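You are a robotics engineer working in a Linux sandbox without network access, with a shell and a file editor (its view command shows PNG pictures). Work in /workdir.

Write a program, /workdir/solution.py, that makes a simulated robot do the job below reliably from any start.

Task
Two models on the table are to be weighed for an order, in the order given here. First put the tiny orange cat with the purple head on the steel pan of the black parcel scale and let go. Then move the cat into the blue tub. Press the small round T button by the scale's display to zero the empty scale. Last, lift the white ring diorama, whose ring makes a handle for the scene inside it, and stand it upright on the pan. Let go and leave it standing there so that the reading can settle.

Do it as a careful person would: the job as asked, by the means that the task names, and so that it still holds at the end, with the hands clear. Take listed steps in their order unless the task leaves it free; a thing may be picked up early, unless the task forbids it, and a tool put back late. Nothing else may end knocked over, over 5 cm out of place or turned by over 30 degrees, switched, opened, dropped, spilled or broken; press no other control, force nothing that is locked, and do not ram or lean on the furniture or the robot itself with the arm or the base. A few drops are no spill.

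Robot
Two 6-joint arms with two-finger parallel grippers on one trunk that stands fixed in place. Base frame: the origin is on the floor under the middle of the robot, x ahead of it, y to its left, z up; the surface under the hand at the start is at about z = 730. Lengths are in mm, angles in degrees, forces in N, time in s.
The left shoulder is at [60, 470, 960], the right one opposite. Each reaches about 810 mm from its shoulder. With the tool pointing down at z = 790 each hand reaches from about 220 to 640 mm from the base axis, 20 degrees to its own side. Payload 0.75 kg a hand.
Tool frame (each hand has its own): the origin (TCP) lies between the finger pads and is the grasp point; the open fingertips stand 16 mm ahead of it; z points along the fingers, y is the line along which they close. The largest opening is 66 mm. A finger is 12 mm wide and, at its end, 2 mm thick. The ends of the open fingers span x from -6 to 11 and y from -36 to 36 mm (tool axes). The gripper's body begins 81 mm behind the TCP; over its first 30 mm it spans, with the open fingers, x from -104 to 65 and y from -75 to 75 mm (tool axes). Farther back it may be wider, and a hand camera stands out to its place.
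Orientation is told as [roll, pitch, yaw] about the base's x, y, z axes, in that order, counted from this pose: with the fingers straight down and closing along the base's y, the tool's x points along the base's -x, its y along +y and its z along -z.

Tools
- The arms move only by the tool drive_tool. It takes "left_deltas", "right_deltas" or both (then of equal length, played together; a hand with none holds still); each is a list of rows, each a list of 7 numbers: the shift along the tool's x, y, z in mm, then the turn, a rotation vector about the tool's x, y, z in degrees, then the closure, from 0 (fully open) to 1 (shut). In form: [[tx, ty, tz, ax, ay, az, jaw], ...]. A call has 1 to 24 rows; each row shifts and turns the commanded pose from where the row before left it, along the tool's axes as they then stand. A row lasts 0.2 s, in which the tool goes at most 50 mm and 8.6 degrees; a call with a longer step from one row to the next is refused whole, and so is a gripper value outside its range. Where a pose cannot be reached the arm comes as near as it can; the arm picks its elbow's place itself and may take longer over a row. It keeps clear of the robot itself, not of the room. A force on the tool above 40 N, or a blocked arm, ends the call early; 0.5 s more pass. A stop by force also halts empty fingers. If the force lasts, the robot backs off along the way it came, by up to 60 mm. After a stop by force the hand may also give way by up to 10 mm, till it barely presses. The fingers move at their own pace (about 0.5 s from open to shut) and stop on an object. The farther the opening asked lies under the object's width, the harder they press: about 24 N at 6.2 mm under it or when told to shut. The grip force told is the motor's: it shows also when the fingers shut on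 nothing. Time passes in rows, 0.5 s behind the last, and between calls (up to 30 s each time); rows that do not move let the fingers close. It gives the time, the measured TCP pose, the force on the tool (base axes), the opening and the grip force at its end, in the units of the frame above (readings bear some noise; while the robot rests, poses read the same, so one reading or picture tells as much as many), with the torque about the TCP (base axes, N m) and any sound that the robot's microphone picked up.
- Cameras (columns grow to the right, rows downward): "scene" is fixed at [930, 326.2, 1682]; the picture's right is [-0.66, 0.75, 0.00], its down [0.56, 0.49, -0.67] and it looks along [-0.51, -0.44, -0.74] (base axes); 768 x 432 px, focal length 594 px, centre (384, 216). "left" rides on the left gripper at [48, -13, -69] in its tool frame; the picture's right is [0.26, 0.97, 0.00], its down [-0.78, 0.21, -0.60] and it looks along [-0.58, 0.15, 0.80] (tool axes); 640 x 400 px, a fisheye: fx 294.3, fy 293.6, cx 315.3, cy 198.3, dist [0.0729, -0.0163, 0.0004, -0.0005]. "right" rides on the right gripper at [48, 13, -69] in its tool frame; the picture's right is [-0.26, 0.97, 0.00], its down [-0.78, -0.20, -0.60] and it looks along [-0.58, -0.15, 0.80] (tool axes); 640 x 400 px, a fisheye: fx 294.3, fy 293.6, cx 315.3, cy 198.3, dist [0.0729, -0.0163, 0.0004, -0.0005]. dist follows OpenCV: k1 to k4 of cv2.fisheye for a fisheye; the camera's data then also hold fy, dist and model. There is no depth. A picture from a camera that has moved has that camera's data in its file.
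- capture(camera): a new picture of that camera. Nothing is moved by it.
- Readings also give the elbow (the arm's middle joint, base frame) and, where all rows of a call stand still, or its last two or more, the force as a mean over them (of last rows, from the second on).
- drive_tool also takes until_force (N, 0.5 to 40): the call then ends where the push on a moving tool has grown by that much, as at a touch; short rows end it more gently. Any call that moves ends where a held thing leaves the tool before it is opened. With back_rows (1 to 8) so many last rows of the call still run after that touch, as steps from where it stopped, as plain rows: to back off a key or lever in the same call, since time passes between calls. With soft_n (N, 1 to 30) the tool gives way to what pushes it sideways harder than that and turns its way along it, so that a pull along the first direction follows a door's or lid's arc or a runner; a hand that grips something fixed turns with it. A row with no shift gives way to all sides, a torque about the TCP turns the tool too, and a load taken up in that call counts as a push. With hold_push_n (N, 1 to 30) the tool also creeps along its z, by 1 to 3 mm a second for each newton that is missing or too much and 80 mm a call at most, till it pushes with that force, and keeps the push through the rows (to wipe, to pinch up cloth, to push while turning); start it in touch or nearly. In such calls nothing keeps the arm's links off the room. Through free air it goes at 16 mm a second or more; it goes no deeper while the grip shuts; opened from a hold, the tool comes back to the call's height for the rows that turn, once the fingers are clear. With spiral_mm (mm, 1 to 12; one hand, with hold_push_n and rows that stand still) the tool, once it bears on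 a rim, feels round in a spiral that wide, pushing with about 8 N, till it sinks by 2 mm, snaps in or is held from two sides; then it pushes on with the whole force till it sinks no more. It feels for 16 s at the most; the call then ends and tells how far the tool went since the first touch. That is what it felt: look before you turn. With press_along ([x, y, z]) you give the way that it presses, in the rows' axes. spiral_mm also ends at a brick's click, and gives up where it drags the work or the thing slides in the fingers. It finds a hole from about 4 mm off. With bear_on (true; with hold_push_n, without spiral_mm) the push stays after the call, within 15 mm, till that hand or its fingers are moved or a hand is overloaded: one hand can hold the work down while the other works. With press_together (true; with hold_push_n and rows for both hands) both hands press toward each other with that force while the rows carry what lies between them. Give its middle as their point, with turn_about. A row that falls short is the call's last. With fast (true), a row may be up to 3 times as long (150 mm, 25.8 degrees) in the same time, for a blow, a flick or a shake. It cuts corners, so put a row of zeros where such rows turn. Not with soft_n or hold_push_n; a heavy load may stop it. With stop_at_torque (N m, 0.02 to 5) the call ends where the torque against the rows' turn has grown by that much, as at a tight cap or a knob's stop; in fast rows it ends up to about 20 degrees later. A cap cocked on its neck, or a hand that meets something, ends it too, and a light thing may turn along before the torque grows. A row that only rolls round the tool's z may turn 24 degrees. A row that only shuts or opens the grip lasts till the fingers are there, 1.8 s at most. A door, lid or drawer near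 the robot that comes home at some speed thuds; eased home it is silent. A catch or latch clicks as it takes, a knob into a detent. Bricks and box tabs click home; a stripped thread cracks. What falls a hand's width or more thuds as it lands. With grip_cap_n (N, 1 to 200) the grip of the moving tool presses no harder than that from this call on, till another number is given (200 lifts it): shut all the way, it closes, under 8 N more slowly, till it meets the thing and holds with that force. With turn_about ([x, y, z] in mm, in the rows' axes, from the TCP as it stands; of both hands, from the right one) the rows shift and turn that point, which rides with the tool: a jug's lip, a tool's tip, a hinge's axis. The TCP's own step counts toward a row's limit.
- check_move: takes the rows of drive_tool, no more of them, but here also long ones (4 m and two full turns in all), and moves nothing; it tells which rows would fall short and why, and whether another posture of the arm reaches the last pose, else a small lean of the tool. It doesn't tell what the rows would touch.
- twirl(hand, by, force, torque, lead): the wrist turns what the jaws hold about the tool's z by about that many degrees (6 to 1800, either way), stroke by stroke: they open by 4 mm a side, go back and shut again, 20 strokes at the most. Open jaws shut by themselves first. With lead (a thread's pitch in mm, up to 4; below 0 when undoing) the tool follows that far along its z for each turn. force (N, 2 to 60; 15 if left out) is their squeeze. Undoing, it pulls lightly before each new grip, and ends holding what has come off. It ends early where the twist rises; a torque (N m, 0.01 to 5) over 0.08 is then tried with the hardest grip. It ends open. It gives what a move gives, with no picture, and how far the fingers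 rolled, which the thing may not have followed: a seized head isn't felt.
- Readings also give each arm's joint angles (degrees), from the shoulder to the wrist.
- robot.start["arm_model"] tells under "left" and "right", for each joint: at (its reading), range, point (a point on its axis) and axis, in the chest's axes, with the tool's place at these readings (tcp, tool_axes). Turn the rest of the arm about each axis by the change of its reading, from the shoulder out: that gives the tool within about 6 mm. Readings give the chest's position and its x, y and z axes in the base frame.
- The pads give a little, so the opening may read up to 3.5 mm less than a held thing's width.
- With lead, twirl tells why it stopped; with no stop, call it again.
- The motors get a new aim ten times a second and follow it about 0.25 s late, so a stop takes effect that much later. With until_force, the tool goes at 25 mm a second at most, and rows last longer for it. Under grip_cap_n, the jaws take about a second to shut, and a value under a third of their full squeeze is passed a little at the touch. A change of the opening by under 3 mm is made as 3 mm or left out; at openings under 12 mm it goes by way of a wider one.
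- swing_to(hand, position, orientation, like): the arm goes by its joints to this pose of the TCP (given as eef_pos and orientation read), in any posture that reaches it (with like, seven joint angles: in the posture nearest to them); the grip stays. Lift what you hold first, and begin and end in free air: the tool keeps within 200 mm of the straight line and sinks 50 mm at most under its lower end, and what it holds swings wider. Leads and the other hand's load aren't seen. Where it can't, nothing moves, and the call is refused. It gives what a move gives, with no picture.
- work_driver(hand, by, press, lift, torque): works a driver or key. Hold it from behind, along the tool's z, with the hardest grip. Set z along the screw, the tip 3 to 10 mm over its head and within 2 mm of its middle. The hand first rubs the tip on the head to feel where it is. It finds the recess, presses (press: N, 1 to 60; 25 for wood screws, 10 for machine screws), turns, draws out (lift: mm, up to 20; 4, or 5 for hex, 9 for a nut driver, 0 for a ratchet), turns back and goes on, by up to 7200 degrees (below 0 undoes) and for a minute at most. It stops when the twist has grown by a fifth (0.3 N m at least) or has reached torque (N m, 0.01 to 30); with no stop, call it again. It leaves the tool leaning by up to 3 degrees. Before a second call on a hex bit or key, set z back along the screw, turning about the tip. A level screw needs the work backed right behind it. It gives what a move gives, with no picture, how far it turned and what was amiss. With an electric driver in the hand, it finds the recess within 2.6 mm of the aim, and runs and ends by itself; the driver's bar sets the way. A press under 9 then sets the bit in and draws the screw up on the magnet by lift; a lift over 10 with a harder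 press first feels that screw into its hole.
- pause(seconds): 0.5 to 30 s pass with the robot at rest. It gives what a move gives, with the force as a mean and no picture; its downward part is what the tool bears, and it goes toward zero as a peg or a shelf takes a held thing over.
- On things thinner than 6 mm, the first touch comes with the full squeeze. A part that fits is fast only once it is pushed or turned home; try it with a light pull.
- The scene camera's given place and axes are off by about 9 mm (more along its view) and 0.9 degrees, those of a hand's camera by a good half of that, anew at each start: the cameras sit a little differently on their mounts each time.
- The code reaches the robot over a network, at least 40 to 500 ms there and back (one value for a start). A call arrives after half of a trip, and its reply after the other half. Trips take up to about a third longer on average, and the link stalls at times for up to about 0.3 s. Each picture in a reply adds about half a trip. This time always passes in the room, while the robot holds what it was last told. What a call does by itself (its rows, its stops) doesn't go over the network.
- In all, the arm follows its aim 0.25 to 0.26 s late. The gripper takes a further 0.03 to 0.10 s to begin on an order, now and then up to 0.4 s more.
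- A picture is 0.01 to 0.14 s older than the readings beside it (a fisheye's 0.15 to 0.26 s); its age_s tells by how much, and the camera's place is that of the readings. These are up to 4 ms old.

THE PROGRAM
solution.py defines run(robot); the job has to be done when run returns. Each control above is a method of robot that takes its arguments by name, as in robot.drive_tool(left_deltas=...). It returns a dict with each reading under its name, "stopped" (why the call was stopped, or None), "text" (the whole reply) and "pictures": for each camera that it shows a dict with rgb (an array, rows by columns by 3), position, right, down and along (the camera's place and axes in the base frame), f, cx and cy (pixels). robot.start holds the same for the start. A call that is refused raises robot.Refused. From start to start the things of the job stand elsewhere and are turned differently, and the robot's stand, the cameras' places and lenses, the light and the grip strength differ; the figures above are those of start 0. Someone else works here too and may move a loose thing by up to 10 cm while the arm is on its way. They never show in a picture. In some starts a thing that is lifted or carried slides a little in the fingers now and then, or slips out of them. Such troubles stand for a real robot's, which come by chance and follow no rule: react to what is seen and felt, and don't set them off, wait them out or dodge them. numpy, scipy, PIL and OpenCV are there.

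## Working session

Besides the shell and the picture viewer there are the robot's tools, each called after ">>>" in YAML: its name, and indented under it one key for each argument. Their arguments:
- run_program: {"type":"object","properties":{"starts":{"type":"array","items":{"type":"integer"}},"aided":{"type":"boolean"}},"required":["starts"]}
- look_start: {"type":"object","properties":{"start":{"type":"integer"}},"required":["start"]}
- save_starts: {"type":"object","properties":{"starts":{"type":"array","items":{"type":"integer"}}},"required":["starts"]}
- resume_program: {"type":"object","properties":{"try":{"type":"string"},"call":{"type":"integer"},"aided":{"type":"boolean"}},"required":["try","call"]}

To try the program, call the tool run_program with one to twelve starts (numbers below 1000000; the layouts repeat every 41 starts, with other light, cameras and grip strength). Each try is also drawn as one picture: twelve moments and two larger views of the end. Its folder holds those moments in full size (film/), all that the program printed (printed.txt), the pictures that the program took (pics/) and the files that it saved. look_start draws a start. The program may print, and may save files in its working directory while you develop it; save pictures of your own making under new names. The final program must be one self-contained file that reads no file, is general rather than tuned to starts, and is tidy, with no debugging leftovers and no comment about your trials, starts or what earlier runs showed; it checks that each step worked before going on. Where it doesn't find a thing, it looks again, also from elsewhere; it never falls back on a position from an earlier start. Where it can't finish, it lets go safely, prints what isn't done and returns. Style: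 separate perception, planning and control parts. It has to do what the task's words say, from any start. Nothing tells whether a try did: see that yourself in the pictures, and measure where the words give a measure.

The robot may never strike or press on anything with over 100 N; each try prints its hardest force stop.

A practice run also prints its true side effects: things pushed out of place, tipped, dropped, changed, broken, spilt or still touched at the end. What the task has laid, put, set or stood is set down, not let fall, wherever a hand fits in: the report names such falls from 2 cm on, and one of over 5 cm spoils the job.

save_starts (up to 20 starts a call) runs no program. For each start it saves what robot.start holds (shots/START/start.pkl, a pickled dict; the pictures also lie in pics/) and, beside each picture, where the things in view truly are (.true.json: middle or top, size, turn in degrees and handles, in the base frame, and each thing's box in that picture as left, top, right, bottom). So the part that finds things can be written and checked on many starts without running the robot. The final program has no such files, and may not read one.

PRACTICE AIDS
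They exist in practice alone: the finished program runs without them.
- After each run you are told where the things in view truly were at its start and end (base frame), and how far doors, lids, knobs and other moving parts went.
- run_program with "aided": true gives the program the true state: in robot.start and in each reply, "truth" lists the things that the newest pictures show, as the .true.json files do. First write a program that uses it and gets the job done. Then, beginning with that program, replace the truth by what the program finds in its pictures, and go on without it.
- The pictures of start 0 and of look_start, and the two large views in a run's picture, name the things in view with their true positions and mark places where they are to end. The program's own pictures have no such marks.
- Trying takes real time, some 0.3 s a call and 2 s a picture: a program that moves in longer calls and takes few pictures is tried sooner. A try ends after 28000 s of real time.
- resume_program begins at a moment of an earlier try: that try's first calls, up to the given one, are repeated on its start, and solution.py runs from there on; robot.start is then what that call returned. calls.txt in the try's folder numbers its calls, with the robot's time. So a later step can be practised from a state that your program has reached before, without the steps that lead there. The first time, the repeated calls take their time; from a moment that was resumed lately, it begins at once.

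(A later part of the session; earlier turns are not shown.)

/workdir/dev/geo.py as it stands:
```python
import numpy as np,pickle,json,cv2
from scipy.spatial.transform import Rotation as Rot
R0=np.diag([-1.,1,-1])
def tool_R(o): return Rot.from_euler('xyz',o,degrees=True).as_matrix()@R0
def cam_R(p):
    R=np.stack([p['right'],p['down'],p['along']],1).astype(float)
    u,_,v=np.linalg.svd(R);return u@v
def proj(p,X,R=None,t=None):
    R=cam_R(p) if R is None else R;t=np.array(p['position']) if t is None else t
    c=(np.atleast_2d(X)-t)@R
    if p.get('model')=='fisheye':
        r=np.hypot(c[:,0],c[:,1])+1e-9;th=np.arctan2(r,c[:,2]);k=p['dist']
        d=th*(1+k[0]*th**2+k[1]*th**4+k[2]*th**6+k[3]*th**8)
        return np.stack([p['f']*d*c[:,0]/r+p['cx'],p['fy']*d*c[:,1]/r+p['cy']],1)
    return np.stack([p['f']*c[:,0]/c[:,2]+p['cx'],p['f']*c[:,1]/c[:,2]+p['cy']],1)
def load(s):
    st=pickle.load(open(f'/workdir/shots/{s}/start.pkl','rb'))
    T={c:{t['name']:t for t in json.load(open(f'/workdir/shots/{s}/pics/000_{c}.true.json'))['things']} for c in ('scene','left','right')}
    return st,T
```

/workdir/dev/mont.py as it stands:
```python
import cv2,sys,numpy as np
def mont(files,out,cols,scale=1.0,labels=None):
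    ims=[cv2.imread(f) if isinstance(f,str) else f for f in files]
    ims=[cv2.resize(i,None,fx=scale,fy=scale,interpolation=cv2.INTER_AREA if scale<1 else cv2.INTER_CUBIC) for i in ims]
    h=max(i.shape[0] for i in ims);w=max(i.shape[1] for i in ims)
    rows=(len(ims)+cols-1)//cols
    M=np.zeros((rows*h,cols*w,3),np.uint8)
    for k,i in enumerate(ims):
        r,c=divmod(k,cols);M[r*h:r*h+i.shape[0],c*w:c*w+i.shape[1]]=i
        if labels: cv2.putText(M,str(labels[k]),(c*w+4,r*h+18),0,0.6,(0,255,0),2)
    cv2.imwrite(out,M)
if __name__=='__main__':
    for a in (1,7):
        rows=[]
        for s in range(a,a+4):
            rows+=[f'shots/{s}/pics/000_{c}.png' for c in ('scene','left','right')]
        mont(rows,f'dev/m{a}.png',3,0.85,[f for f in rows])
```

>>> run_program:
  starts: [0]
  aided: true

```text
start 0: the program ran to its end; ended at 63 s after 59 calls; force stops 0; side effects: none; picture: runs/004_start0/film.png
truly, at the start (base frame, mm): model cat middle [329.0, 164.0, 750.0], turned 49.0 degrees; parcel scale pan top [438.0, -220.0, 748.0], turned -90.0 degrees; sorting tub middle [748.0, -259.0, 770.0], turned -85.0 degrees; parcel scale tare button middle [334.0, -275.0, 749.0], slid to -0.0 (shut 0.0, open 2.0); ring diorama middle [504.0, 32.0, 829.0], turned 4.0 degrees; parcel scale middle [420.0, -220.0, 739.0], turned -90.0 degrees; model turtle middle [386.0, 142.0, 738.0], turned -121.0 degrees; model mushroom middle [465.0, 123.0, 761.0], turned -105.0 degrees; model penguin middle [385.0, 200.0, 747.0], turned -144.0 degrees; model frog middle [450.0, 190.0, 745.0], turned -142.0 degrees; model crystal middle [495.0, 229.0, 751.0], turned -139.0 degrees
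truly, at the end (base frame, mm): model cat middle [329.0, 164.0, 750.0], turned 49.0 degrees; parcel scale pan top [438.0, -220.0, 748.0], turned -90.0 degrees; sorting tub middle [748.0, -259.0, 770.0], turned -85.0 degrees; parcel scale tare button middle [334.0, -275.0, 749.0], slid to -0.0 (shut 0.0, open 2.0); ring diorama middle [504.0, 32.0, 829.0], turned 4.0 degrees; model penguin middle [385.0, 200.0, 747.0], turned -144.0 degrees; model turtle middle [386.0, 142.0, 738.0], turned -121.0 degrees; model frog middle [450.0, 190.0, 745.0], turned -142.0 degrees; model mushroom middle [465.0, 123.0, 761.0], turned -105.0 degrees; model crystal middle [495.0, 229.0, 751.0], turned -139.0 degrees; first jointed lizard sixth link middle [610.0, 102.0, 735.0], turned to -14.0 degrees (shut -30.0, open 30.0); parcel scale middle [420.0, -220.0, 739.0], turned -90.0 degrees; first jointed lizard third link middle [674.0, 158.0, 737.0], turned to 8.0 degrees (shut -30.0, open 30.0); second jointed lizard fifth link middle [672.0, 71.0, 735.0], turned to -22.0 degrees (shut -30.0, open 30.0); second jointed lizard second link middle [739.0, 119.0, 737.0], turned to 18.0 degrees (shut -30.0, open 30.0); second jointed lizard first link middle [763.0, 133.0, 738.0], turned to 14.0 degrees (shut -30.0, open 30.0)
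truly, parts that move: parcel scale tare button slides from 0 (shut) to 2 (open) mm: -0 at the start, -0 to -0 on the way, -0 at the end; first jointed lizard sixth link turns from -30 (shut) to 30 (open) degrees: -14 at the start, -14 to -14 on the way, -14 at the end; first jointed lizard fifth link turns from -30 (shut) to 30 (open) degrees: -22 at the start, -22 to -22 on the way, -22 at the end; first jointed lizard fourth link turns from -30 (shut) to 30 (open) degrees: -16 at the start, -16 to -16 on the way, -16 at the end; second jointed lizard sixth link turns from -30 (shut) to 30 (open) degrees: -14 at the start, -14 to -14 on the way, -14 at the end; second jointed lizard fifth link turns from -30 (shut) to 30 (open) degrees: -22 at the start, -22 to -22 on the way, -22 at the end; first jointed lizard third link turns from -30 (shut) to 30 (open) degrees: 8 at the start, 8 to 8 on the way, 8 at the end; first jointed lizard second link turns from -30 (shut) to 30 (open) degrees: 18 at the start, 18 to 18 on the way, 18 at the end
 rot [ 0.  -0.5  0.2] F [-12.6, -11.0, 0.5] 65.9 None []
go t 16.2 pos [359.3, -227.8, 839.6] err [ -0.7   2.2 -10.4] rot [-0.8  1.1  0.2] F [14.3, 9.9, -5.3] 65.9 None []
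go t 17.9 pos [357.7, -230.2, 886.0] err [ -2.3  -0.2 -14. ] rot [-0.9  1.4  0.3] F [-1.2, 0.6, -9.0] 65.9 None []
go t 19.7 pos [312.1, -231.3, 895.3] err [ 2.1 -1.3 -4.7] rot [-0.8  1.   0. ] F [10.8, 10.1, -1.5] 65.9 None []
go t 21.9 pos [398.2, -230.4, 902.0] err [-1.8 -0.4  2. ] rot [-0.1 -0.5 -0.2] F [-16.4, -8.1, -1.1] 65.9 None []
go t 24.5 pos [379.8, -260.4, 872.3] err [-0.2 -0.4 -7.7] rot [-0.4  1.3 -0.6] F [15.0, 9.3, -3.6] 65.9 None []
go t 27.1 pos [399.6, -260.7, 871.3] err [-0.4 -0.7 -8.7] rot [-0.7  1.1 -0.6] F [14.1, 10.9, -3.3] 65.9 None []
go t 29.7 pos [379.5, -260.4, 875.7] err [-0.5 -0.4 -4.3] rot [-0.5  0.5  0.6] F [0.9, 1.1, -3.6] 65.9 None []
go t 33.6 pos [379.9, -230.8, 871.4] err [-0.1 -0.8 -8.6] rot [-0.7  1.   0.2] F [14.7, 8.1, -3.3] 65.9 None []
go t 36.3 pos [331.5, -298.7, 875.7] err [ 1.5  1.3 -4.3] rot [-0.4  0.9 -0.1] F [12.4, 6.9, -3.2] 65.9 None []
go t 38.5 pos [331.3, -261.1, 874.5] err [ 1.3 -1.1 -5.5] rot [-0.4  0.8 -0.5] F [13.4, 7.8, -3.8] 65.9 None []
go t 40.8 pos [333.3, -274.9, 832.7] err [-0.7  0.1  2.7] rot [ 0.1 -0.5  0.8] F [-10.5, -6.7, 0.2] 65.9 None []
go t 42.4 pos [337.6, -272.2, 796.0] err [3.6 2.8 6. ] rot [ 0.4 -0.8  0.5] F [2.6, 3.4, 6.4] 65.9 None []
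go t 44.0 pos [337.6, -272.6, 794.9] err [3.6 2.4 4.9] rot [ 0.3 -0.7  0.3] F [-0.6, 0.8, 5.3] 32.9 None []
go t 45.0 pos [337.6, -272.6, 794.9] err [3.6 2.4 4.9] rot [ 0.3 -0.7  0.3] F [-1.2, 0.4, 5.2] 32.9 None []
go t 46.7 pos [338.0, -272.5, 794.8] err [4.  2.5 4.8] rot [ 0.4 -0.8  0.1] F [2.5, 3.0, 5.4] 0.0 None []
go t 47.8 pos [338.0, -272.5, 794.8] err [4.  2.5 4.8] rot [ 0.4 -0.8  0.1] F [3.3, 3.4, 5.5] 0.0 None []
go t 51.3 pos [369.1, -298.8, 1039.7] err [ -0.9   1.2 -10.3] rot [-0.7  1.1  0.2] F [0.5, 1.8, -8.2] 65.6 None []
go t 53.1 pos [299.8, 97.5, 943.3] err [-0.2 -2.5 -6.7] rot [ 0.9  0.9 -0.1] F [9.3, -16.6, 0.9] 65.9 None []
go t 55.3 pos [329.4, 158.7, 857.4] err [ 0.4 -5.3  7.4] rot [-0.8 -0.4 -0.2] F [0.6, -1.5, 5.7] 65.9 None []
go t 56.9 pos [330.7, 158.5, 808.2] err [ 1.7 -5.5  8.2] rot [-0.9 -0.4 -0.2] F [1.0, -2.3, 6.1] 65.9 None []
go t 59.7 pos [329.9, 159.5, 806.3] err [ 0.9 -4.5  6.3] rot [-1.  -0.2  0.4] F [-2.0, 1.9, 4.6] 65.9 None []
go t 62.0 pos [327.2, 162.7, 794.0] err [-1.8 -1.3 -6. ] rot [ 0.8  0.6 -0.3] F [8.4, -9.2, -8.1] 65.9 None []
```

```bash
cd /workdir; ls runs/004_start0 runs/004_start0/pics | head -40; grep -v '^truth' runs/004_start0/printed.txt | cut -c1-300 | head -90
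```

```text
runs/004_start0:
calls.txt
film
film.png
log.pkl
pics
printed.txt
solution.py

runs/004_start0/pics:
000_left.json
000_left.png
000_right.json
000_right.png
000_scene.json
000_scene.png
009_right.json
009_right.png
011_right.json
011_right.png
014_right.json
014_right.png
016_right.json
016_right.png
018_right.json
018_right.png
020_right.json
020_right.png
023_right.json
023_right.png
025_right.json
025_right.png
028_right.json
028_right.png
030_right.json
030_right.png
033_right.json
033_right.png
035_right.json
035_right.png
['Refused', 'start']
time_s: 0.9
left_eef_pos: [289.3, 23.1, 1041.1]
left_orientation: [0.8, 0.4, 0.0]
left_wrist_force: [6.6, -12.9, 7.5]
left_mean force: [6.56, -13.1, 7.31]
left_ft_torque: [0.42, 0.08, 0.02]
left_grip_width: 65.9
left_grasp_force: 0.1
left_joint angles: [62.8, 32.5, 0.0, 46.0, 0.0, 102.5, 62.8]
left_elbow: [157.2, 282.1, 1180.9]
right_eef_pos: [370.3, -255.7, 1059.5]
right_orientation: [-0.4, 0.5, 0.0]
right_wrist_force: [-1.8, -1.6, -3.3]
right_mean force: [-2.95, -1.39, -2.9]
right_ft_torque: [0.05, -0.23, 0.01]
right_grip_width: 65.9
right_grasp_force: 0.1
right_joint angles: [34.6, 3.9, 0.0, 85.4, 0.0, 91.5, 34.6]
right_elbow: [125.1, -425.1, 1255.0]
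right joints allow a turn about the tool's z of: [140.0, -210.0]
chest position: [0.2, -0.1, 959.8]
chest axes: [[1.0, 0.0, 0.0], [0.0, 1.0, 0.0], [0.0, 0.0, 1.0]]
zero t 0.9 pos [370.3, -255.7, 1059.5] err [0. 0. 0.] rot [0. 0. 0.] F [-1.8, -1.6, -3.3] 65.9 None []
zero t 1.9 pos [370.3, -255.7, 1059.5] err [0. 0. 0.] rot [0. 0. 0.] F [-3.1, -1.3, -2.5] 65.9 None []
right hand would fall short: row 1 (row 1: the arm is stretched; short by 331.0 mm and 0.0 degrees; no clear posture reaches the last pose from here)
go t 4.2 pos [362.1, -230.2, 907.8] err [ 2.1 -0.2  7.8] rot [ 0.2 -1.   0.1] F [1.9, 1.3, 5.4] 65.9 None []
time_s: 4.2
left_eef_pos: [289.3, 23.1, 1041.1]
left_orientation: [0.8, 0.4, 0.0]
left_wrist_force: [7.7, -14.1, 7.3]
left_ft_torque: [0.42, 0.1, -0.01]
left_grip_width: 65.9
left_grasp_force: 0.1
left_joint angles: [62.8, 32.5, 0.0, 46.0, 0.0, 102.5, 62.8]
left_elbow: [157.2, 282.1, 1180.9]
right_eef_pos: [362.1, -230.2, 907.8]
right_orientation: [0.2, 14.0, 0.2]
right_wrist_force: [1.9, 1.3, 5.4]
right_ft_torque: [-0.28, 0.23, 0.05]
right_grip_width: 65.9
right_grasp_force: 0.0
right_joint angles: [34.3, 18.4, 0.0, 96.0, 8.2, 77.3, 31.5]
right_elbow: [185.2, -385.2, 1225.9]
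right joints allow a turn about the tool's z of: [140.0, -200.0]
chest position: [0.2, -0.1, 959.8]
chest axes: [[1.0, 0.0, 0.0], [0.0, 1.0, 0.0], [0.0, 0.0, 1.0]]
zero t 5.2 pos [361.0, -229.9, 905.8] err [1.  0.1 5.8] rot [ 0.2 -0.7  0.2] F [-1.7, -1.2, 4.4] 65.9 None []
zero t 6.2 pos [361.0, -229.9, 905.8] err [1.  0.1 5.8] rot [ 0.2 -0.7  0.2] F [-0.9, -0.8, 4.0] 65.9 None []
pause t 8.0 pos [361.0, -229.9, 905.8] err [1.  0.1 5.8] rot [ 0.2 -0.7  0.2] F [-1.6, -1.3, 4.9] 65.9 None []
taken
go t 9.7 pos [363.9, -228.1, 858.5] err [3.9 1.9 8.5] rot [ 0.3 -0.8  0.2] F [1.4, 1.4, 5.8] 65.9 None []
go t 11.3 pos [360.2, -277.7, 844.5] err [ 0.2  2.3 -5.5] rot [-0.5  1.1  0.2] F [14.2, 7.4, -4.7] 65.9 None []
go t 12.9 pos [360.8, -232.5, 853.3] err [ 0.8 -2.5  3.3] rot [ 0.1 -0.5  0.3] F [-11.8, -8.0, 1.1] 65.9 None []
go t 14.5 pos [362.3, -182.0, 851.9] err [ 2.3 -2.   1.9] rot [ 0.  -0.5  0.2] F [-12.6, -11.0, 0.5] 65.9 None []
go t 16.2 pos [359.3, -227.8, 839.6] err [ -0.7   2.2 -10.4] rot [-0.8  1.1  0.2] F [14.3, 9.9, -5.3] 65.9 None []
go t 17.9 pos [357.7, -230.2, 886.0] err [ -2.3  -0.2 -14. ] rot [-0.9  1.4  0.3] F [-1.2, 0.6, -9.0] 65.9 None []
go t 19.7 pos [312.1, -231.3, 895.3] err [ 2.1 -1.3 -4.7] rot [-0.8  1.   0. ] F [10.8, 10.1, -1.5] 65.9 None []
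go t 21.9 pos [398.2, -230.4, 902.0] err [-1.8 -0.4  2. ] rot [-0.1 -0.5 -0.2] F [-16.4, -8.1, -1.1] 65.9 None []
go t 24.5 pos [379.8, -260.4, 872.3] err [-0.2 -0.4 -7.7] rot [-0.4  1.3 -0.6] F [15.0, 9.3, -3.6] 65.9 None []
go t 27.1 pos [399.6, -260.7, 871.3] err [-0.4 -0.7 -8.7] rot [-0.7  1.1 -0.6] F [14.1, 10.9, -3.3] 65.9 None []
go t 29.7 pos [379.5, -260.4, 875.7] err [-0.5 -0.4 -4.3] rot [-0.5  0.5  0.6] F [0.9, 1.1, -3.6] 65.9 None []
go t 33.6 pos [379.9, -230.8, 871.4] err [-0.1 -0.8 -8.6] rot [-0.7  1.   0.2] F [14.7, 8.1, -3.3] 65.9 None []
go t 36.3 pos [331.5, -298.7, 875.7] err [ 1.5  1.3 -4.3] rot [-0.4  0.9 -0.1] F [12.4, 6.9, -3.2] 65.9 None []
go t 38.5 pos [331.3, -261.1, 874.5] err [ 1.3 -1.1 -5.5] rot [-0.4  0.8 -0.5] F [13.4, 7.8, -3.8] 65.9 None []
go t 40.8 pos [333.3, -274.9, 832.7] err [-0.7  0.1  2.7] rot [ 0.1 -0.5  0.8] F [-10.5, -6.7, 0.2] 65.9 None []
go t 42.4 pos [337.6, -272.2, 796.0] err [3.6 2.8 6. ] rot [ 0.4 -0.8  0.5] F [2.6, 3.4, 6.4] 65.9 None []
go t 44.0 pos [337.6, -272.6, 794.9] err [3.6 2.4 4.9] rot [ 0.3 -0.7  0.3] F [-0.6, 0.8, 5.3] 32.9 None []
go t 45.0 pos [337.6, -272.6, 794.9] err [3.6 2.4 4.9] rot [ 0.3 -0.7  0.3] F [-1.2, 0.4, 5.2] 32.9 None []
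go t 46.7 pos [338.0, -272.5, 794.8] err [4.  2.5 4.8] rot [ 0.4 -0.8  0.1] F [2.5, 3.0, 5.4] 0.0 None []
go t 47.8 pos [338.0, -272.5, 794.8] err [4.  2.5 4.8] rot [ 0.4 -0.8  0.1] F [3.3, 3.4, 5.5] 0.0 None []
go t 51.3 pos [369.1, -298.8, 1039.7] err [ -0.9   1.2 -10.3] rot [-0.7  1.1  0.2] F [0.5, 1.8, -8.2] 65.6 None []
go t 53.1 pos [299.8, 97.5, 943.3] err [-0.2 -2.5 -6.7] rot [ 0.9  0.9 -0.1] F [9.3, -16.6, 0.9] 65.9 None []
go t 55.3 pos [329.4, 158.7, 857.4] err [ 0.4 -5.3  7.4] rot [-0.8 -0.4 -0.2] F [0.6, -1.5, 5.7] 65.9 None []
go t 56.9 pos [330.7, 158.5, 808.2] err [ 1.7 -5.5  8.2] rot [-0.9 -0.4 -0.2] F [1.0, -2.3, 6.1] 65.9 None []
go t 59.7 pos [329.9, 159.5, 806.3] err [ 0.9 -4.5  6.3] rot [-1.  -0.2  0.4] F [-2.0, 1.9, 4.6] 65.9 None []
go t 62.0 pos [327.2, 162.7, 794.0] err [-1.8 -1.3 -6. ] rot [ 0.8  0.6 -0.3] F [8.4, -9.2, -8.1] 65.9 None []
```

```bash
cd /workdir; python3 -c "
import sys,glob;sys.path.insert(0,'dev')
from mont import mont
f=sorted(glob.glob('runs/004_start0/pics/*_right.png'))[1:]+sorted(glob.glob('runs/004_start0/pics/*_left.png'))[1:]
print(len(f))
g=[f[i] for i in (0,1,8,9,10,16,18,20,21,23)]
mont(g[:9]+[],'dev/a.png',3,1,[x[-13:] for x in g])
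print(f[-1])
"; cat runs/004_start0/calls.txt | head -20; python3 -c "
import pickle
L=pickle.load(open('/workdir/runs/004_start0/log.pkl','rb'))
print(L[0][2].keys()); print(L[0][1].keys()); print({k:v for k,v in L[0][2]['pictures']['right'].items() if k!='rgb'}); print(L[0][2]['truth'])"
```

```text
24
runs/004_start0/pics/068_left.png
1 0.9 s drive_tool
2 1.9 s drive_tool
3 2.2 s check_move
4 4.2 s drive_tool
5 5.2 s drive_tool
6 6.2 s drive_tool
7 8.0 s pause
8 8.3 s capture
9 9.7 s drive_tool
10 9.9 s capture
11 11.3 s drive_tool
12 11.6 s capture
13 12.9 s drive_tool
14 13.2 s capture
15 14.5 s drive_tool
16 14.8 s capture
17 16.2 s drive_tool
18 16.5 s capture
19 17.9 s drive_tool
20 18.2 s capture
dict_keys(['stopped', 'text', 'taken', 'truth', 'pictures'])
dict_keys(['stopped', 'text', 'time_s', 'left_eef_pos', 'left_orientation', 'left_wrist_force', 'left_mean force', 'left_ft_torque', 'left_grip_width', 'left_grasp_force', 'left_joint angles', 'left_elbow', 'right_eef_pos', 'right_orientation', 'right_wrist_force', 'right_mean force', 'right_ft_torque', 'right_grip_width', 'right_grasp_force', 'right_joint angles', 'right_elbow', 'chest position', 'chest axes', 'truth'])
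{'position': array([ 331. , -215.5,  985.2]), 'right': array([ 0.2452,  0.9678, -0.058 ]), 'down': array([ 0.8997, -0.2049,  0.3856]), 'along': array([ 0.3613, -0.1467, -0.9208]), 'f': 294.3, 'cx': 315.3, 'cy': 198.3, 'fy': 293.6, 'dist': array([ 0.0729, -0.0163,  0.0004, -0.0005]), 'model': 'fisheye', 'age_s': 0.232}
[{'name': 'model cat', 'centre': [329.0, 164.0, 750.0], 'size': [24.0, 24.0, 40.0], 'yaw': 49.0, 'tilt': 0, 'foot_top_z': [730.0, 770.0]}, {'name': 'parcel scale pan', 'top': [438.0, -220.0, 748.0], 'size': [146.0, 140.0], 'yaw': -90.0}, {'name': 'sorting tub', 'centre': [748.0, -259.0, 770.0], 'size': [180.0, 250.0, 80.0], 'yaw': -85.0, 'tilt': 0, 'foot_top_z': [730.0, 810.0]}, {'name': 'parcel scale tare button', 'centre': [334.0, -275.0, 749.0], 'handles': [[334.0, -275.0, 751.0]], 'moves': 'slides', 'axis': [0.0, 0.0, -1.0], 'now': -0.0, 'shut_open': [0.0, 2.0]}, {'name': 'ring diorama', 'centre': [504.0, 32.0, 829.0], 'size': [190.0, 64.0, 198.0], 'yaw': 4.0, 'tilt': 0, 'foot_top_z': [730.0, 928.0]}, {'name': 'parcel scale', 'centre': [420.0, -220.0, 739.0], 'size': [170.0, 220.0, 18.0], 'yaw': -90.0, 'tilt': 0, 'foot_top_z': [730.0, 748.0]}, {'name': 'model turtle', 'centre': [386.0, 142.0, 738.0], 'size': [37.0, 43.0, 16.0], 'yaw': -121.0, 'tilt': 0, 'foot_top_z': [730.0, 746.0]}, {'name': 'model mushroom', 'centre': [465.0, 123.0, 761.0], 'size': [51.0, 50.0, 61.0], 'yaw': -105.0, 'tilt': 0, 'foot_top_z': [730.0, 791.0]}, {'name': 'model penguin', 'centre': [385.0, 200.0, 747.0], 'size': [28.0, 25.0, 34.0], 'yaw': -144.0, 'tilt': 0, 'foot_top_z': [730.0, 764.0]}, {'name': 'model frog', 'centre': [450.0, 190.0, 745.0], 'size': [43.0, 39.0, 30.0], 'yaw': -142.0, 'tilt': 0, 'foot_top_z': [730.0, 760.0]}, {'name': 'model crystal', 'centre': [495.0, 229.0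, 751.0], 'size': [34.0, 31.0, 42.0], 'yaw': -139.0, 'tilt': 0, 'foot_top_z': [730.0, 772.0]}, {'name': 'first jointed lizard sixth link', 'centre': [610.0, 102.0, 735.0], 'moves': 'turns', 'axis': [0.0, 0.0, 1.0], 'pivot': [625.0, 106.0, 730.0], 'now': -14.0, 'shut_open': [-30.0, 30.0]}]
```

View /workdir/dev/a.png

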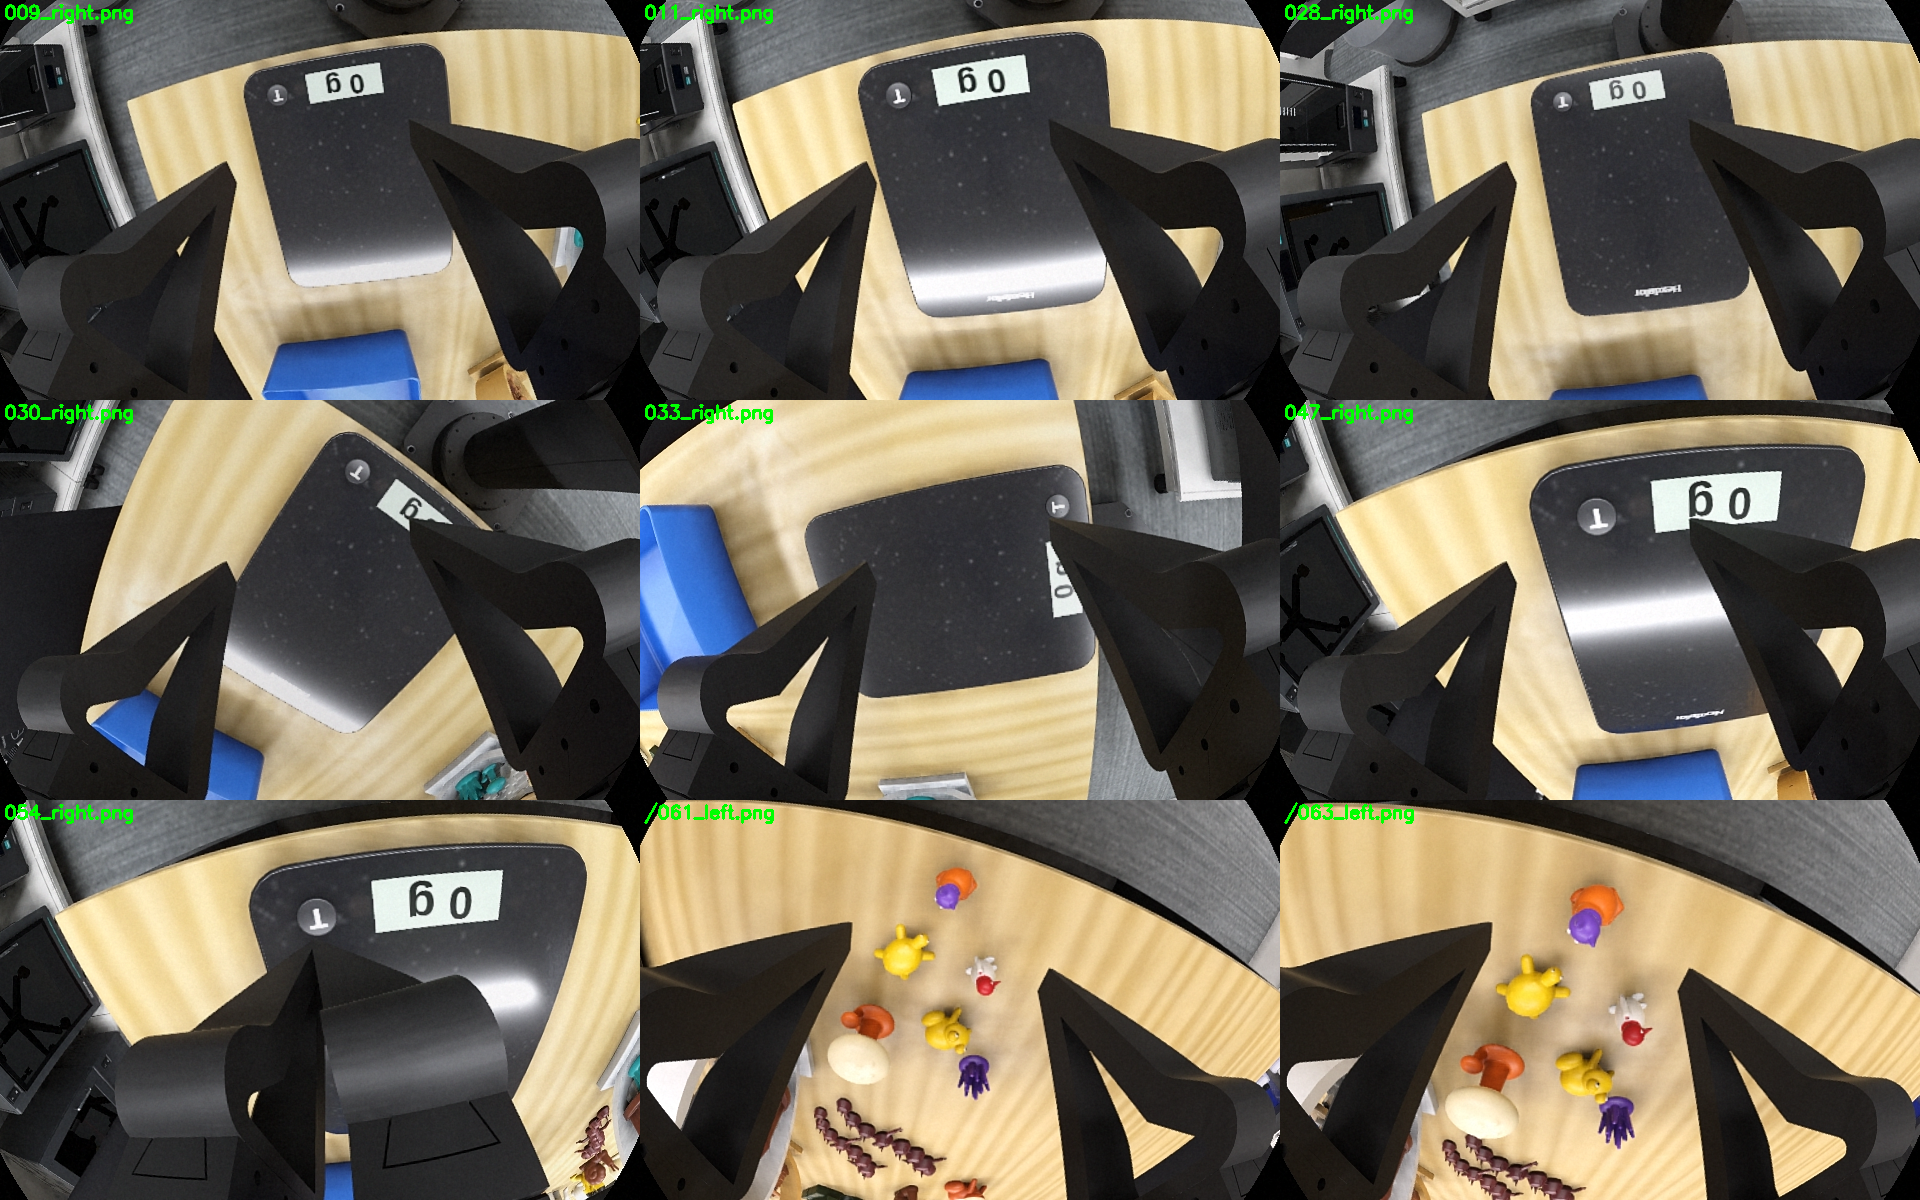

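```bash
cd /workdir; cat >> dev/geo.py <<'E'
def unproj(p,uv):
    uv=np.atleast_2d(np.asarray(uv,float))
    x=(uv[:,0]-p['cx'])/p['f'];y=(uv[:,1]-p['cy'])/p.get('fy',p['f'])
    if p.get('model')=='fisheye':
        d=np.hypot(x,y)+1e-12;th=d.copy();k=p['dist']
        for _ in range(8):
            f=th*(1+k[0]*th**2+k[1]*th**4+k[2]*th**6+k[3]*th**8)-d
            th-=f/(1+3*k[0]*th**2+5*k[1]*th**4+7*k[2]*th**6+9*k[3]*th**8)
        return np.stack([np.sin(th)*x/d,np.sin(th)*y/d,np.cos(th)],1)
    v=np.stack([x,y,np.ones_like(x)],1);return v/np.linalg.norm(v,axis=1,keepdims=True)
def rectify(p,R,t,x0,x1,y0,y1,z,res):
    xs=np.arange(x0,x1,res);ys=np.arange(y0,y1,res)
    X,Y=np.meshgrid(xs,ys,indexing='ij');P=np.stack([X.ravel(),Y.ravel(),np.full(X.size,z)],1)
    uv=proj(p,P,R,t).astype(np.float32).reshape(len(xs),len(ys),2)
    return cv2.remap(p['rgb'],uv[...,0],uv[...,1],cv2.INTER_CUBIC)
E
cat > dev/c2.py <<'E'
import sys;sys.path.insert(0,'dev')
from geo import *
from mont import mont
from scipy.optimize import least_squares
from scipy.ndimage import map_coordinates,gaussian_filter
np.set_printoptions(precision=1,suppress=True,linewidth=200)
L=pickle.load(open('runs/004_start0/log.pkl','rb'))
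C=np.array([420,-220,748.])
def rrect(a,b,r,n=8):
    P=[];N=[]
    for sx,sy,a0 in((1,1,0),(-1,1,90),(-1,-1,180),(1,-1,270)):
        if r>0:
          for t in np.radians(a0+np.array([22,45,68])):
            P.append([sx*(a-r)+r*np.cos(t),sy*(b-r)+r*np.sin(t)]);N.append([np.cos(t),np.sin(t)])
    for s in(1,-1):
        for u in np.linspace(-0.85,0.85,n):
            P.append([s*a,u*(b-r)]);N.append([s,0]);P.append([u*(a-r),s*b]);N.append([0,s])
    return np.array(P),np.array(N)
def model(g):
    a,b,r,dx,dy,da,db,br,dz=g
    P1,N1=rrect(a,b,r,14);P2,N2=rrect(da,db,0,8);P2=P2+[dx,dy]
    t=np.radians(np.arange(0,360,30));N3=np.stack([np.cos(t),np.sin(t)],1);P3=N3*br+[-86,-55]
    P=np.vstack([np.c_[P1,np.zeros(len(P1))],np.c_[P2,np.full(len(P2),dz)],np.c_[P3,np.full(len(P3),3)]])+C
    N=np.vstack([N1,N2,N3]);pol=np.r_[np.ones(len(P1)),-np.ones(len(P2)),-np.ones(len(P3))]
    return P,np.c_[N,np.zeros(len(N))],pol
g=np.array([110,85,20,-86,0,13,30,9,0.5])
V=[(r,c['pictures']['right']) for k,r,c in L if k=='right']
def pose(p,x):
    return Rot.from_rotvec(x[:3],degrees=True).as_matrix()@cam_R(p),p['position']+x[3:]
def match(p,x,g,w):
    P,N,pol=model(g);R,t=pose(p,x);u=proj(p,P,R,t);n=proj(p,P+N*.1,R,t)-u
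    tg=proj(p,P+np.cross([0,0,1],N)*.1,R,t)-u;m=np.stack([tg[:,1],-tg[:,0]],1);m*=np.sign((m*n).sum(1))[:,None];m/=np.linalg.norm(m,axis=1,keepdims=True)
    I=gaussian_filter(p['rgb'].astype(float).mean(2),0.7);s=np.arange(-w,w+.1,.25)
    q=u[:,None]+m[:,None]*s[None,:,None];pr=map_coordinates(I,[q[...,1],q[...,0]],order=1,mode='nearest')
    gr=(pr[:,8:]-pr[:,:-8])*pol[:,None];k=gr.argmax(1);ok=(gr.max(1)>np.where(np.arange(len(P))>=len(P)-12,10,40))&(k>0)&(k<gr.shape[1]-1)
    return u+m*s[k+4][:,None],m,ok
def res(p,x,g,M):
    P,_,_=model(g);R,t=pose(p,x);return (((proj(p,P,R,t)-M[0])*M[1]).sum(1))[M[2]]
X=np.zeros((len(V),6))
for w in (40,25,15,8,5):
    for i,(r,p) in enumerate(V):
        M=match(p,X[i],g,w)
        X[i]=least_squares(lambda x:np.r_[res(p,x,g,M),x[3:]/(w/4 if 0 else 10)],X[i],loss='cauchy',f_scale=w/5).x
for it in range(4):
    Ms=[match(p,X[i],g,5 if it<2 else 3) for i,(r,p) in enumerate(V)]
    def f(z):
        gg=np.r_[110,85,z[:7]];return np.concatenate([res(p,z[7+6*i:13+6*i],gg,Ms[i]) for i,(r,p) in enumerate(V)])
    o=least_squares(f,np.r_[g[2:],X.ravel()],loss='cauchy',f_scale=.5);g=np.r_[110,85,o.x[:7]];X=o.x[7:].reshape(-1,6);print(g,np.median(abs(o.fun))*10)
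ims=[]
for i,(r,p) in enumerate(V):
    R,t=pose(p,X[i]);E=Rot.from_rotvec(X[i,:3],degrees=True).as_matrix()
    tcp=np.array(r['right_eef_pos']);Rt=tool_R(r['right_orientation'])
    print(i,tcp,r['right_orientation'],'rot',X[i,:3],'rot(tool)',Rt.T@X[i,:3],'cam',X[i,3:],'tcp',t+E@(tcp-p['position'])-tcp)
    if i in(0,1,8,9,10,15): ims.append(rectify(p,R,t,290,550,-325,-115,748,.5)[...,::-1])
mont(ims,'dev/a.png',3)
pickle.dump((X,g),open('dev/X0.pkl','wb'))
E
python3 dev/c2.py
```

```text
[110.   85.   21.  -85.9   0.1  12.1  30.2   8.5   2. ] 1.825461509155144
[110.   85.   20.9 -85.9   0.1  12.1  30.1   8.5   2. ] 2.0888738897378665
[110.   85.   20.8 -85.9   0.1  12.1  30.2   8.5   2. ] 2.183743417515898
[110.   85.   20.9 -85.9   0.1  12.1  30.1   8.5   2. ] 2.320600152998467
0 [ 361.  -229.9  905.8] [0.2, 14.3, 0.3] rot [-1.5  0.9  3.8] rot(tool) [ 2.4  1.  -3.3] cam [ 4.  -6.4  8.7] tcp [ 3.6 -6.5  8.6]
1 [ 363.9 -228.1  858.5] [0.3, 14.2, 0.3] rot [-1.4  0.9  4. ] rot(tool) [ 2.4  1.  -3.6] cam [ 3.5 -5.9 10. ] tcp [ 3.2 -5.7  9.9]
2 [ 360.2 -277.7  844.5] [-0.5, 16.1, 0.1] rot [-1.3  1.1  4.2] rot(tool) [ 2.4  1.1 -3.7] cam [ 3.4 -5.3  9.1] tcp [ 2.9 -5.1  8.9]
3 [ 360.8 -232.5  853.3] [0.1, 14.5, 0.3] rot [-1.5  0.9  4.1] rot(tool) [ 2.5  0.9 -3.6] cam [ 2.9 -6.   9. ] tcp [ 2.7 -6.   8.9]
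4 [ 362.3 -182.   851.9] [0.0, 14.5, 0.2] rot [-1.4  0.7  4. ] rot(tool) [ 2.3  0.7 -3.5] cam [ 2.7 -6.3  8.6] tcp [ 2.8 -6.2  8.6]
5 [ 359.3 -227.8  839.6] [-0.8, 16.1, 0.0] rot [-1.4  0.9  4.1] rot(tool) [ 2.5  0.9 -3.5] cam [ 3.5 -5.3  8.9] tcp [ 3.3 -5.2  8.8]
6 [ 357.7 -230.2  886. ] [-0.9, 16.4, 0.1] rot [-1.8  1.2  3.9] rot(tool) [ 2.8  1.1 -3.2] cam [ 4.7 -4.   8.8] tcp [ 4.2 -4.7  8.8]
7 [ 312.1 -231.3  895.3] [-0.8, 1.0, 0.0] rot [-2.2  0.7  4. ] rot(tool) [ 2.3  0.6 -4. ] cam [ 2.5 -6.4  8.9] tcp [ 2.8 -5.7  9. ]
8 [ 398.2 -230.4  902. ] [-0.1, 29.5, -0.2] rot [-1.2  0.8  3.5] rot(tool) [ 2.8  0.8 -2.5] cam [ 4.2 -4.6  8.7] tcp [ 4.  -5.9  8.9]
9 [ 379.8 -260.4  872.3] [0.6, 16.2, 44.6] rot [-2.3  0.8  3.7] rot(tool) [ 2.   2.2 -3.2] cam [ 6.8 -2.3 11.3] tcp [ 5.1 -3.7 10.5]
10 [ 399.6 -260.7  871.3] [1.1, 15.7, 89.7] rot [-2.6  0.9  3.6] rot(tool) [ 0.1  2.6 -3.6] cam [ 9.5  1.  11.5] tcp [ 6.7 -1.8 10.2]
11 [ 379.5 -260.4  875.7] [0.0, 15.7, 45.6] rot [-2.   1.   3.7] rot(tool) [ 1.6  2.1 -3.4] cam [ 7.7 -3.7 11.1] tcp [ 5.7 -4.6 10.2]
12 [ 379.9 -230.8  871.4] [-1.3, 15.2, -45.1] rot [-1.3  0.3  4.2] rot(tool) [ 2.2 -0.7 -3.7] cam [-2.8 -3.5  7.5] tcp [-0.9 -4.6  8.1]
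13 [ 331.5 -298.7  875.7] [14.6, 0.9, -0.1] rot [-1.7  0.6  4.6] rot(tool) [ 1.7  1.7 -4.3] cam [ 0.7 -7.   6.1] tcp [-0.4 -5.3  5.4]
14 [ 331.3 -261.1  874.5] [0.1, -14.1, 29.5] rot [-2.4  0.4  4.1] rot(tool) [ 0.9  1.5 -4.4] cam [ 3.3 -8.5  7.7] tcp [ 1.5 -6.4  6.5]
15 [ 333.3 -274.9  832.7] [0.1, -0.5, 0.8] rot [-1.8  0.8  4.3] rot(tool) [ 1.8  0.9 -4.3] cam [ 1.  -6.7  8.9] tcp [ 1.  -5.2  8.6]
16 [ 337.6 -272.2  796. ] [0.4, -0.8, 0.5] rot [-1.8  1.   4.4] rot(tool) [ 1.8  1.1 -4.5] cam [ 0.7 -6.2  9.1] tcp [ 0.5 -4.6  8.6]
17 [ 337.6 -272.6  794.9] [0.3, -0.7, 0.3] rot [-1.8  1.   4.5] rot(tool) [ 1.8  1.  -4.5] cam [ 0.8 -6.2  9. ] tcp [ 0.6 -4.5  8.6]
18 [ 338.  -272.5  794.8] [0.4, -0.8, 0.1] rot [-1.8  1.   4.5] rot(tool) [ 1.7  1.  -4.5] cam [ 0.6 -6.3  8.9] tcp [ 0.5 -4.6  8.4]
```

View /workdir/dev/a.png

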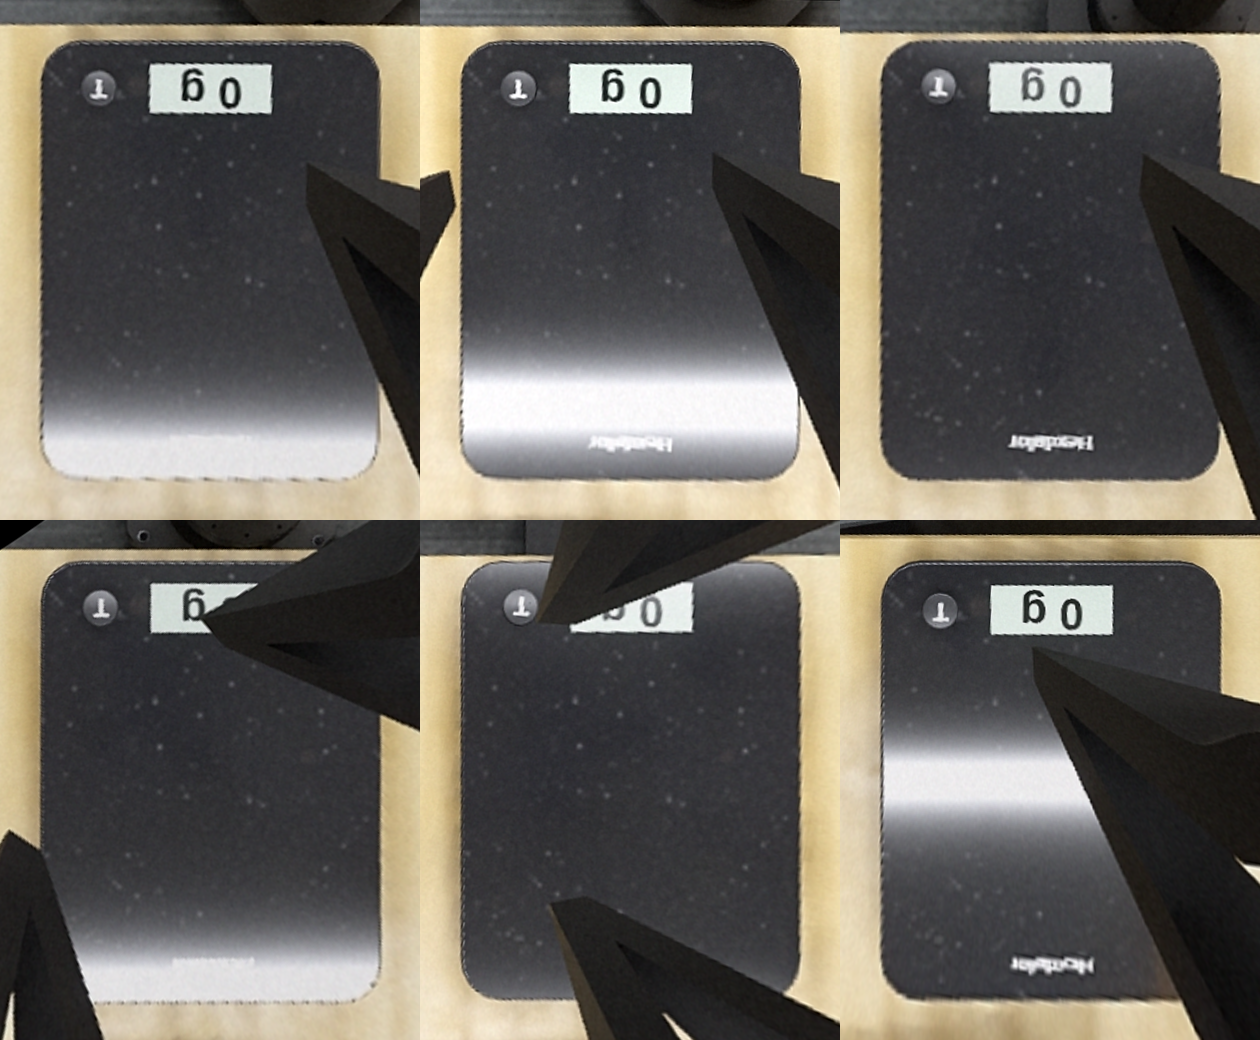

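```bash
cd /workdir; cat >> dev/geo.py <<'E'
class Arm:
    def __init__(s,m,chest):
        s.at=np.array(m['at']);s.pt=np.array(m['point'])+chest;s.ax=np.array(m['axis'],float);s.tcp=np.array(m['tcp'])+chest
        A=np.array(m['tool_axes']).T;u,_,v=np.linalg.svd(A);s.R=u@v
    def fk(s,q,full=False):
        R=np.eye(3);t=np.zeros(3);J=[]
        for i in (0,1,3,4,5,6):
            a=s.ax[i]/np.linalg.norm(s.ax[i]);J.append((R@s.pt[i]+t,R@a))
            Q=Rot.from_rotvec(a*(q[i]-s.at[i]),degrees=True).as_matrix()
            t=t+R@(s.pt[i]-Q@s.pt[i]);R=R@Q
        return (R@s.tcp+t,R@s.R,J) if full else (R@s.tcp+t,R@s.R)
E
cat > dev/c3.py <<'E'
import sys;sys.path.insert(0,'dev')
from geo import *
from scipy.optimize import least_squares
np.set_printoptions(precision=2,suppress=True,linewidth=200)
L=pickle.load(open('runs/004_start0/log.pkl','rb'));X,g=pickle.load(open('dev/X0.pkl','rb'))
st,_=load(0);A=Arm(st['arm_model']['right'],np.array([0,0,960.]))
V=[(r,c['pictures']['right']) for k,r,c in L if k=='right']
for r,p in V[:14]:
    t,R=A.fk(r['right_joint angles']);Rt=tool_R(r['right_orientation'])
    print(r['right_joint angles'],t-r['right_eef_pos'],Rot.from_matrix(R@Rt.T).as_rotvec(degrees=True),(p['position']-r['right_eef_pos'])@Rt)
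def f(z,sag):
    out=[]
    for (r,p),x in zip(V,X):
        q=np.array(r['right_joint angles']);t0,R0_,J=A.fk(q,True)
        dq=np.insert(z[:6],2,0)
        com=t0-R0_[:,2]*110
        tau=np.array([np.cross(com-a,[0,0,-1])@b for a,b in J])/100
        dq=dq+np.insert(tau*np.r_[0,z[12:16],0]*sag,2,0)
        t1,R1=A.fk(q+dq);E=R1@R0_.T
        Rc=E@R0_@Rot.from_rotvec(z[6:9],degrees=True).as_matrix()@R0_.T
        pc=t1+E@(p['position']-t0)+R1@z[9:12]
        out.append(np.r_[(Rot.from_matrix(Rc).as_rotvec(degrees=True)-x[:3])*3,pc-p['position']-x[3:]])
    return np.r_[np.concatenate(out),z[:6]/3*.5,z[6:9]/.4*.5,z[9:12]/3*.5,z[12:]*.5]
for sag in (0,1):
    o=least_squares(f,np.zeros(16),args=(sag,));print(o.x);print(o.fun[:-16].reshape(-1,6).std(0))
print(o.fun[:-16].reshape(-1,6))
E
python3 dev/c3.py
```

```text
[34.3, 18.6, 0.0, 96.2, 8.4, 77.2, 31.3] [ 0.18 -0.32  0.23] [ 0.04  0.03 -0.06] [ 48.61  14.8  -69.5 ]
[34.3, 23.3, 0.0, 98.8, 8.7, 69.8, 30.1] [ 0.34 -0.14  0.45] [ 0.03 -0.04  0.02] [ 48.73  14.42 -68.05]
[28.6, 21.6, 0.0, 105.4, 7.8, 67.7, 24.5] [0.28 0.01 0.13] [ 0.03  0.01 -0.02] [ 48.76  13.55 -68.9 ]
[34.1, 23.3, 0.0, 100.2, 8.7, 68.9, 29.7] [-0.29 -0.1  -0.19] [-0.02  0.05  0.04] [ 48.6   15.38 -69.21]
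[39.3, 28.5, 0.0, 91.5, 9.6, 71.6, 35.0] [ 0.1   0.23 -0.02] [ 0.04 -0.03  0.08] [ 48.36  15.3  -69.4 ]
[34.6, 26.1, 0.0, 98.9, 9.0, 69.1, 30.2] [ 0.25 -0.2  -0.3 ] [-0.02 -0.   -0.02] [ 49.26  14.04 -68.83]
[34.4, 21.3, 0.0, 96.6, 8.7, 76.5, 31.1] [ 0.18 -0.34  0.01] [-0.02  0.05 -0.08] [ 48.7   14.55 -69.82]
[43.4, 6.9, 0.0, 114.3, 0.1, 60.1, 43.3] [0.13 0.1  0.31] [-0.02 -0.05 -0.01] [ 49.6   14.24 -68.75]
[28.7, 33.6, 0.0, 76.1, 13.8, 96.5, 27.3] [ 0.42 -0.33 -0.06] [-0.02 -0.04 -0.11] [ 47.55  15.25 -69.75]
[34.4, 23.9, 0.0, 95.3, -2.3, 76.9, -9.4] [ 0.37  0.17 -0.28] [0.04 0.   0.07] [ 48.73  14.53 -68.9 ]
[37.5, 23.1, 0.0, 96.6, -12.4, 71.3, -47.0] [0.22 0.35 0.41] [ 0.03 -0.1   0.04] [ 48.52  14.38 -68.99]
[34.8, 23.1, 0.0, 95.8, -3.0, 76.7, -9.7] [-0.29 -0.13 -0.25] [-0.07  0.06 -0.06] [ 48.51  15.   -69.15]
[29.7, 20.1, 0.0, 101.5, 15.9, 64.7, 66.9] [-0.11 -0.01  0.02] [-0.01  0.02  0.06] [ 48.48  14.71 -69.46]
[23.8, 1.6, 0.0, 127.6, 18.8, 47.3, 11.5] [ 0.08  0.12 -0.35] [-0.04  0.06  0.08] [ 49.31  14.29 -69.48]
[ 0.33  0.91 -1.34 -1.97  1.93 -2.57 -0.05  0.44 -0.01  1.05 -2.73 -9.26  0.    0.    0.    0.  ]
[0.62 0.4  0.24 0.59 0.99 0.79]
[  0.35   1.76  -1.56  -1.99   1.75  -2.55  -0.06   0.36  -0.02   0.94  -2.78 -10.33  -0.19   0.14  -0.65  -0.37]
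[0.67 0.42 0.15 0.61 0.96 0.62]
[[-0.16 -0.5   0.24 -0.91  0.36  0.28]
 [-0.03 -0.37  0.   -0.66 -0.21 -1.19]
 [ 0.28  0.17 -0.25  0.27 -0.87  0.11]
 [ 0.32 -0.06 -0.05  0.09  0.04 -0.18]
 [-0.18 -0.26  0.07 -0.21  0.45  0.01]
 [ 0.3  -0.07  0.06 -0.29 -0.61 -0.06]
 [ 1.21 -0.97  0.05 -1.3  -1.84  0.27]
 [-0.13 -0.66 -0.32 -1.08  0.82  0.01]
 [ 1.11  0.39  0.11  0.65 -1.21  0.06]
 [ 0.6   0.83  0.01  1.07 -0.88 -0.33]
 [-0.85 -0.37 -0.26 -0.49  0.78  0.65]
 [-0.55  0.23 -0.13  0.08  0.7   0.01]
 [ 0.55  0.33 -0.02  0.76 -1.13 -0.1 ]
 [ 0.34  0.39 -0.27 -0.11 -1.36  1.37]
 [-1.6  -0.31 -0.19 -0.86  1.85  1.11]
 [-0.76  0.02 -0.16  0.1   0.93 -0.27]
 [-0.35 -0.35 -0.03  0.12  0.53 -0.9 ]
 [-0.3  -0.33 -0.15  0.01  0.59 -0.87]
 [-0.47 -0.25 -0.16  0.11  0.7  -0.7 ]]
```

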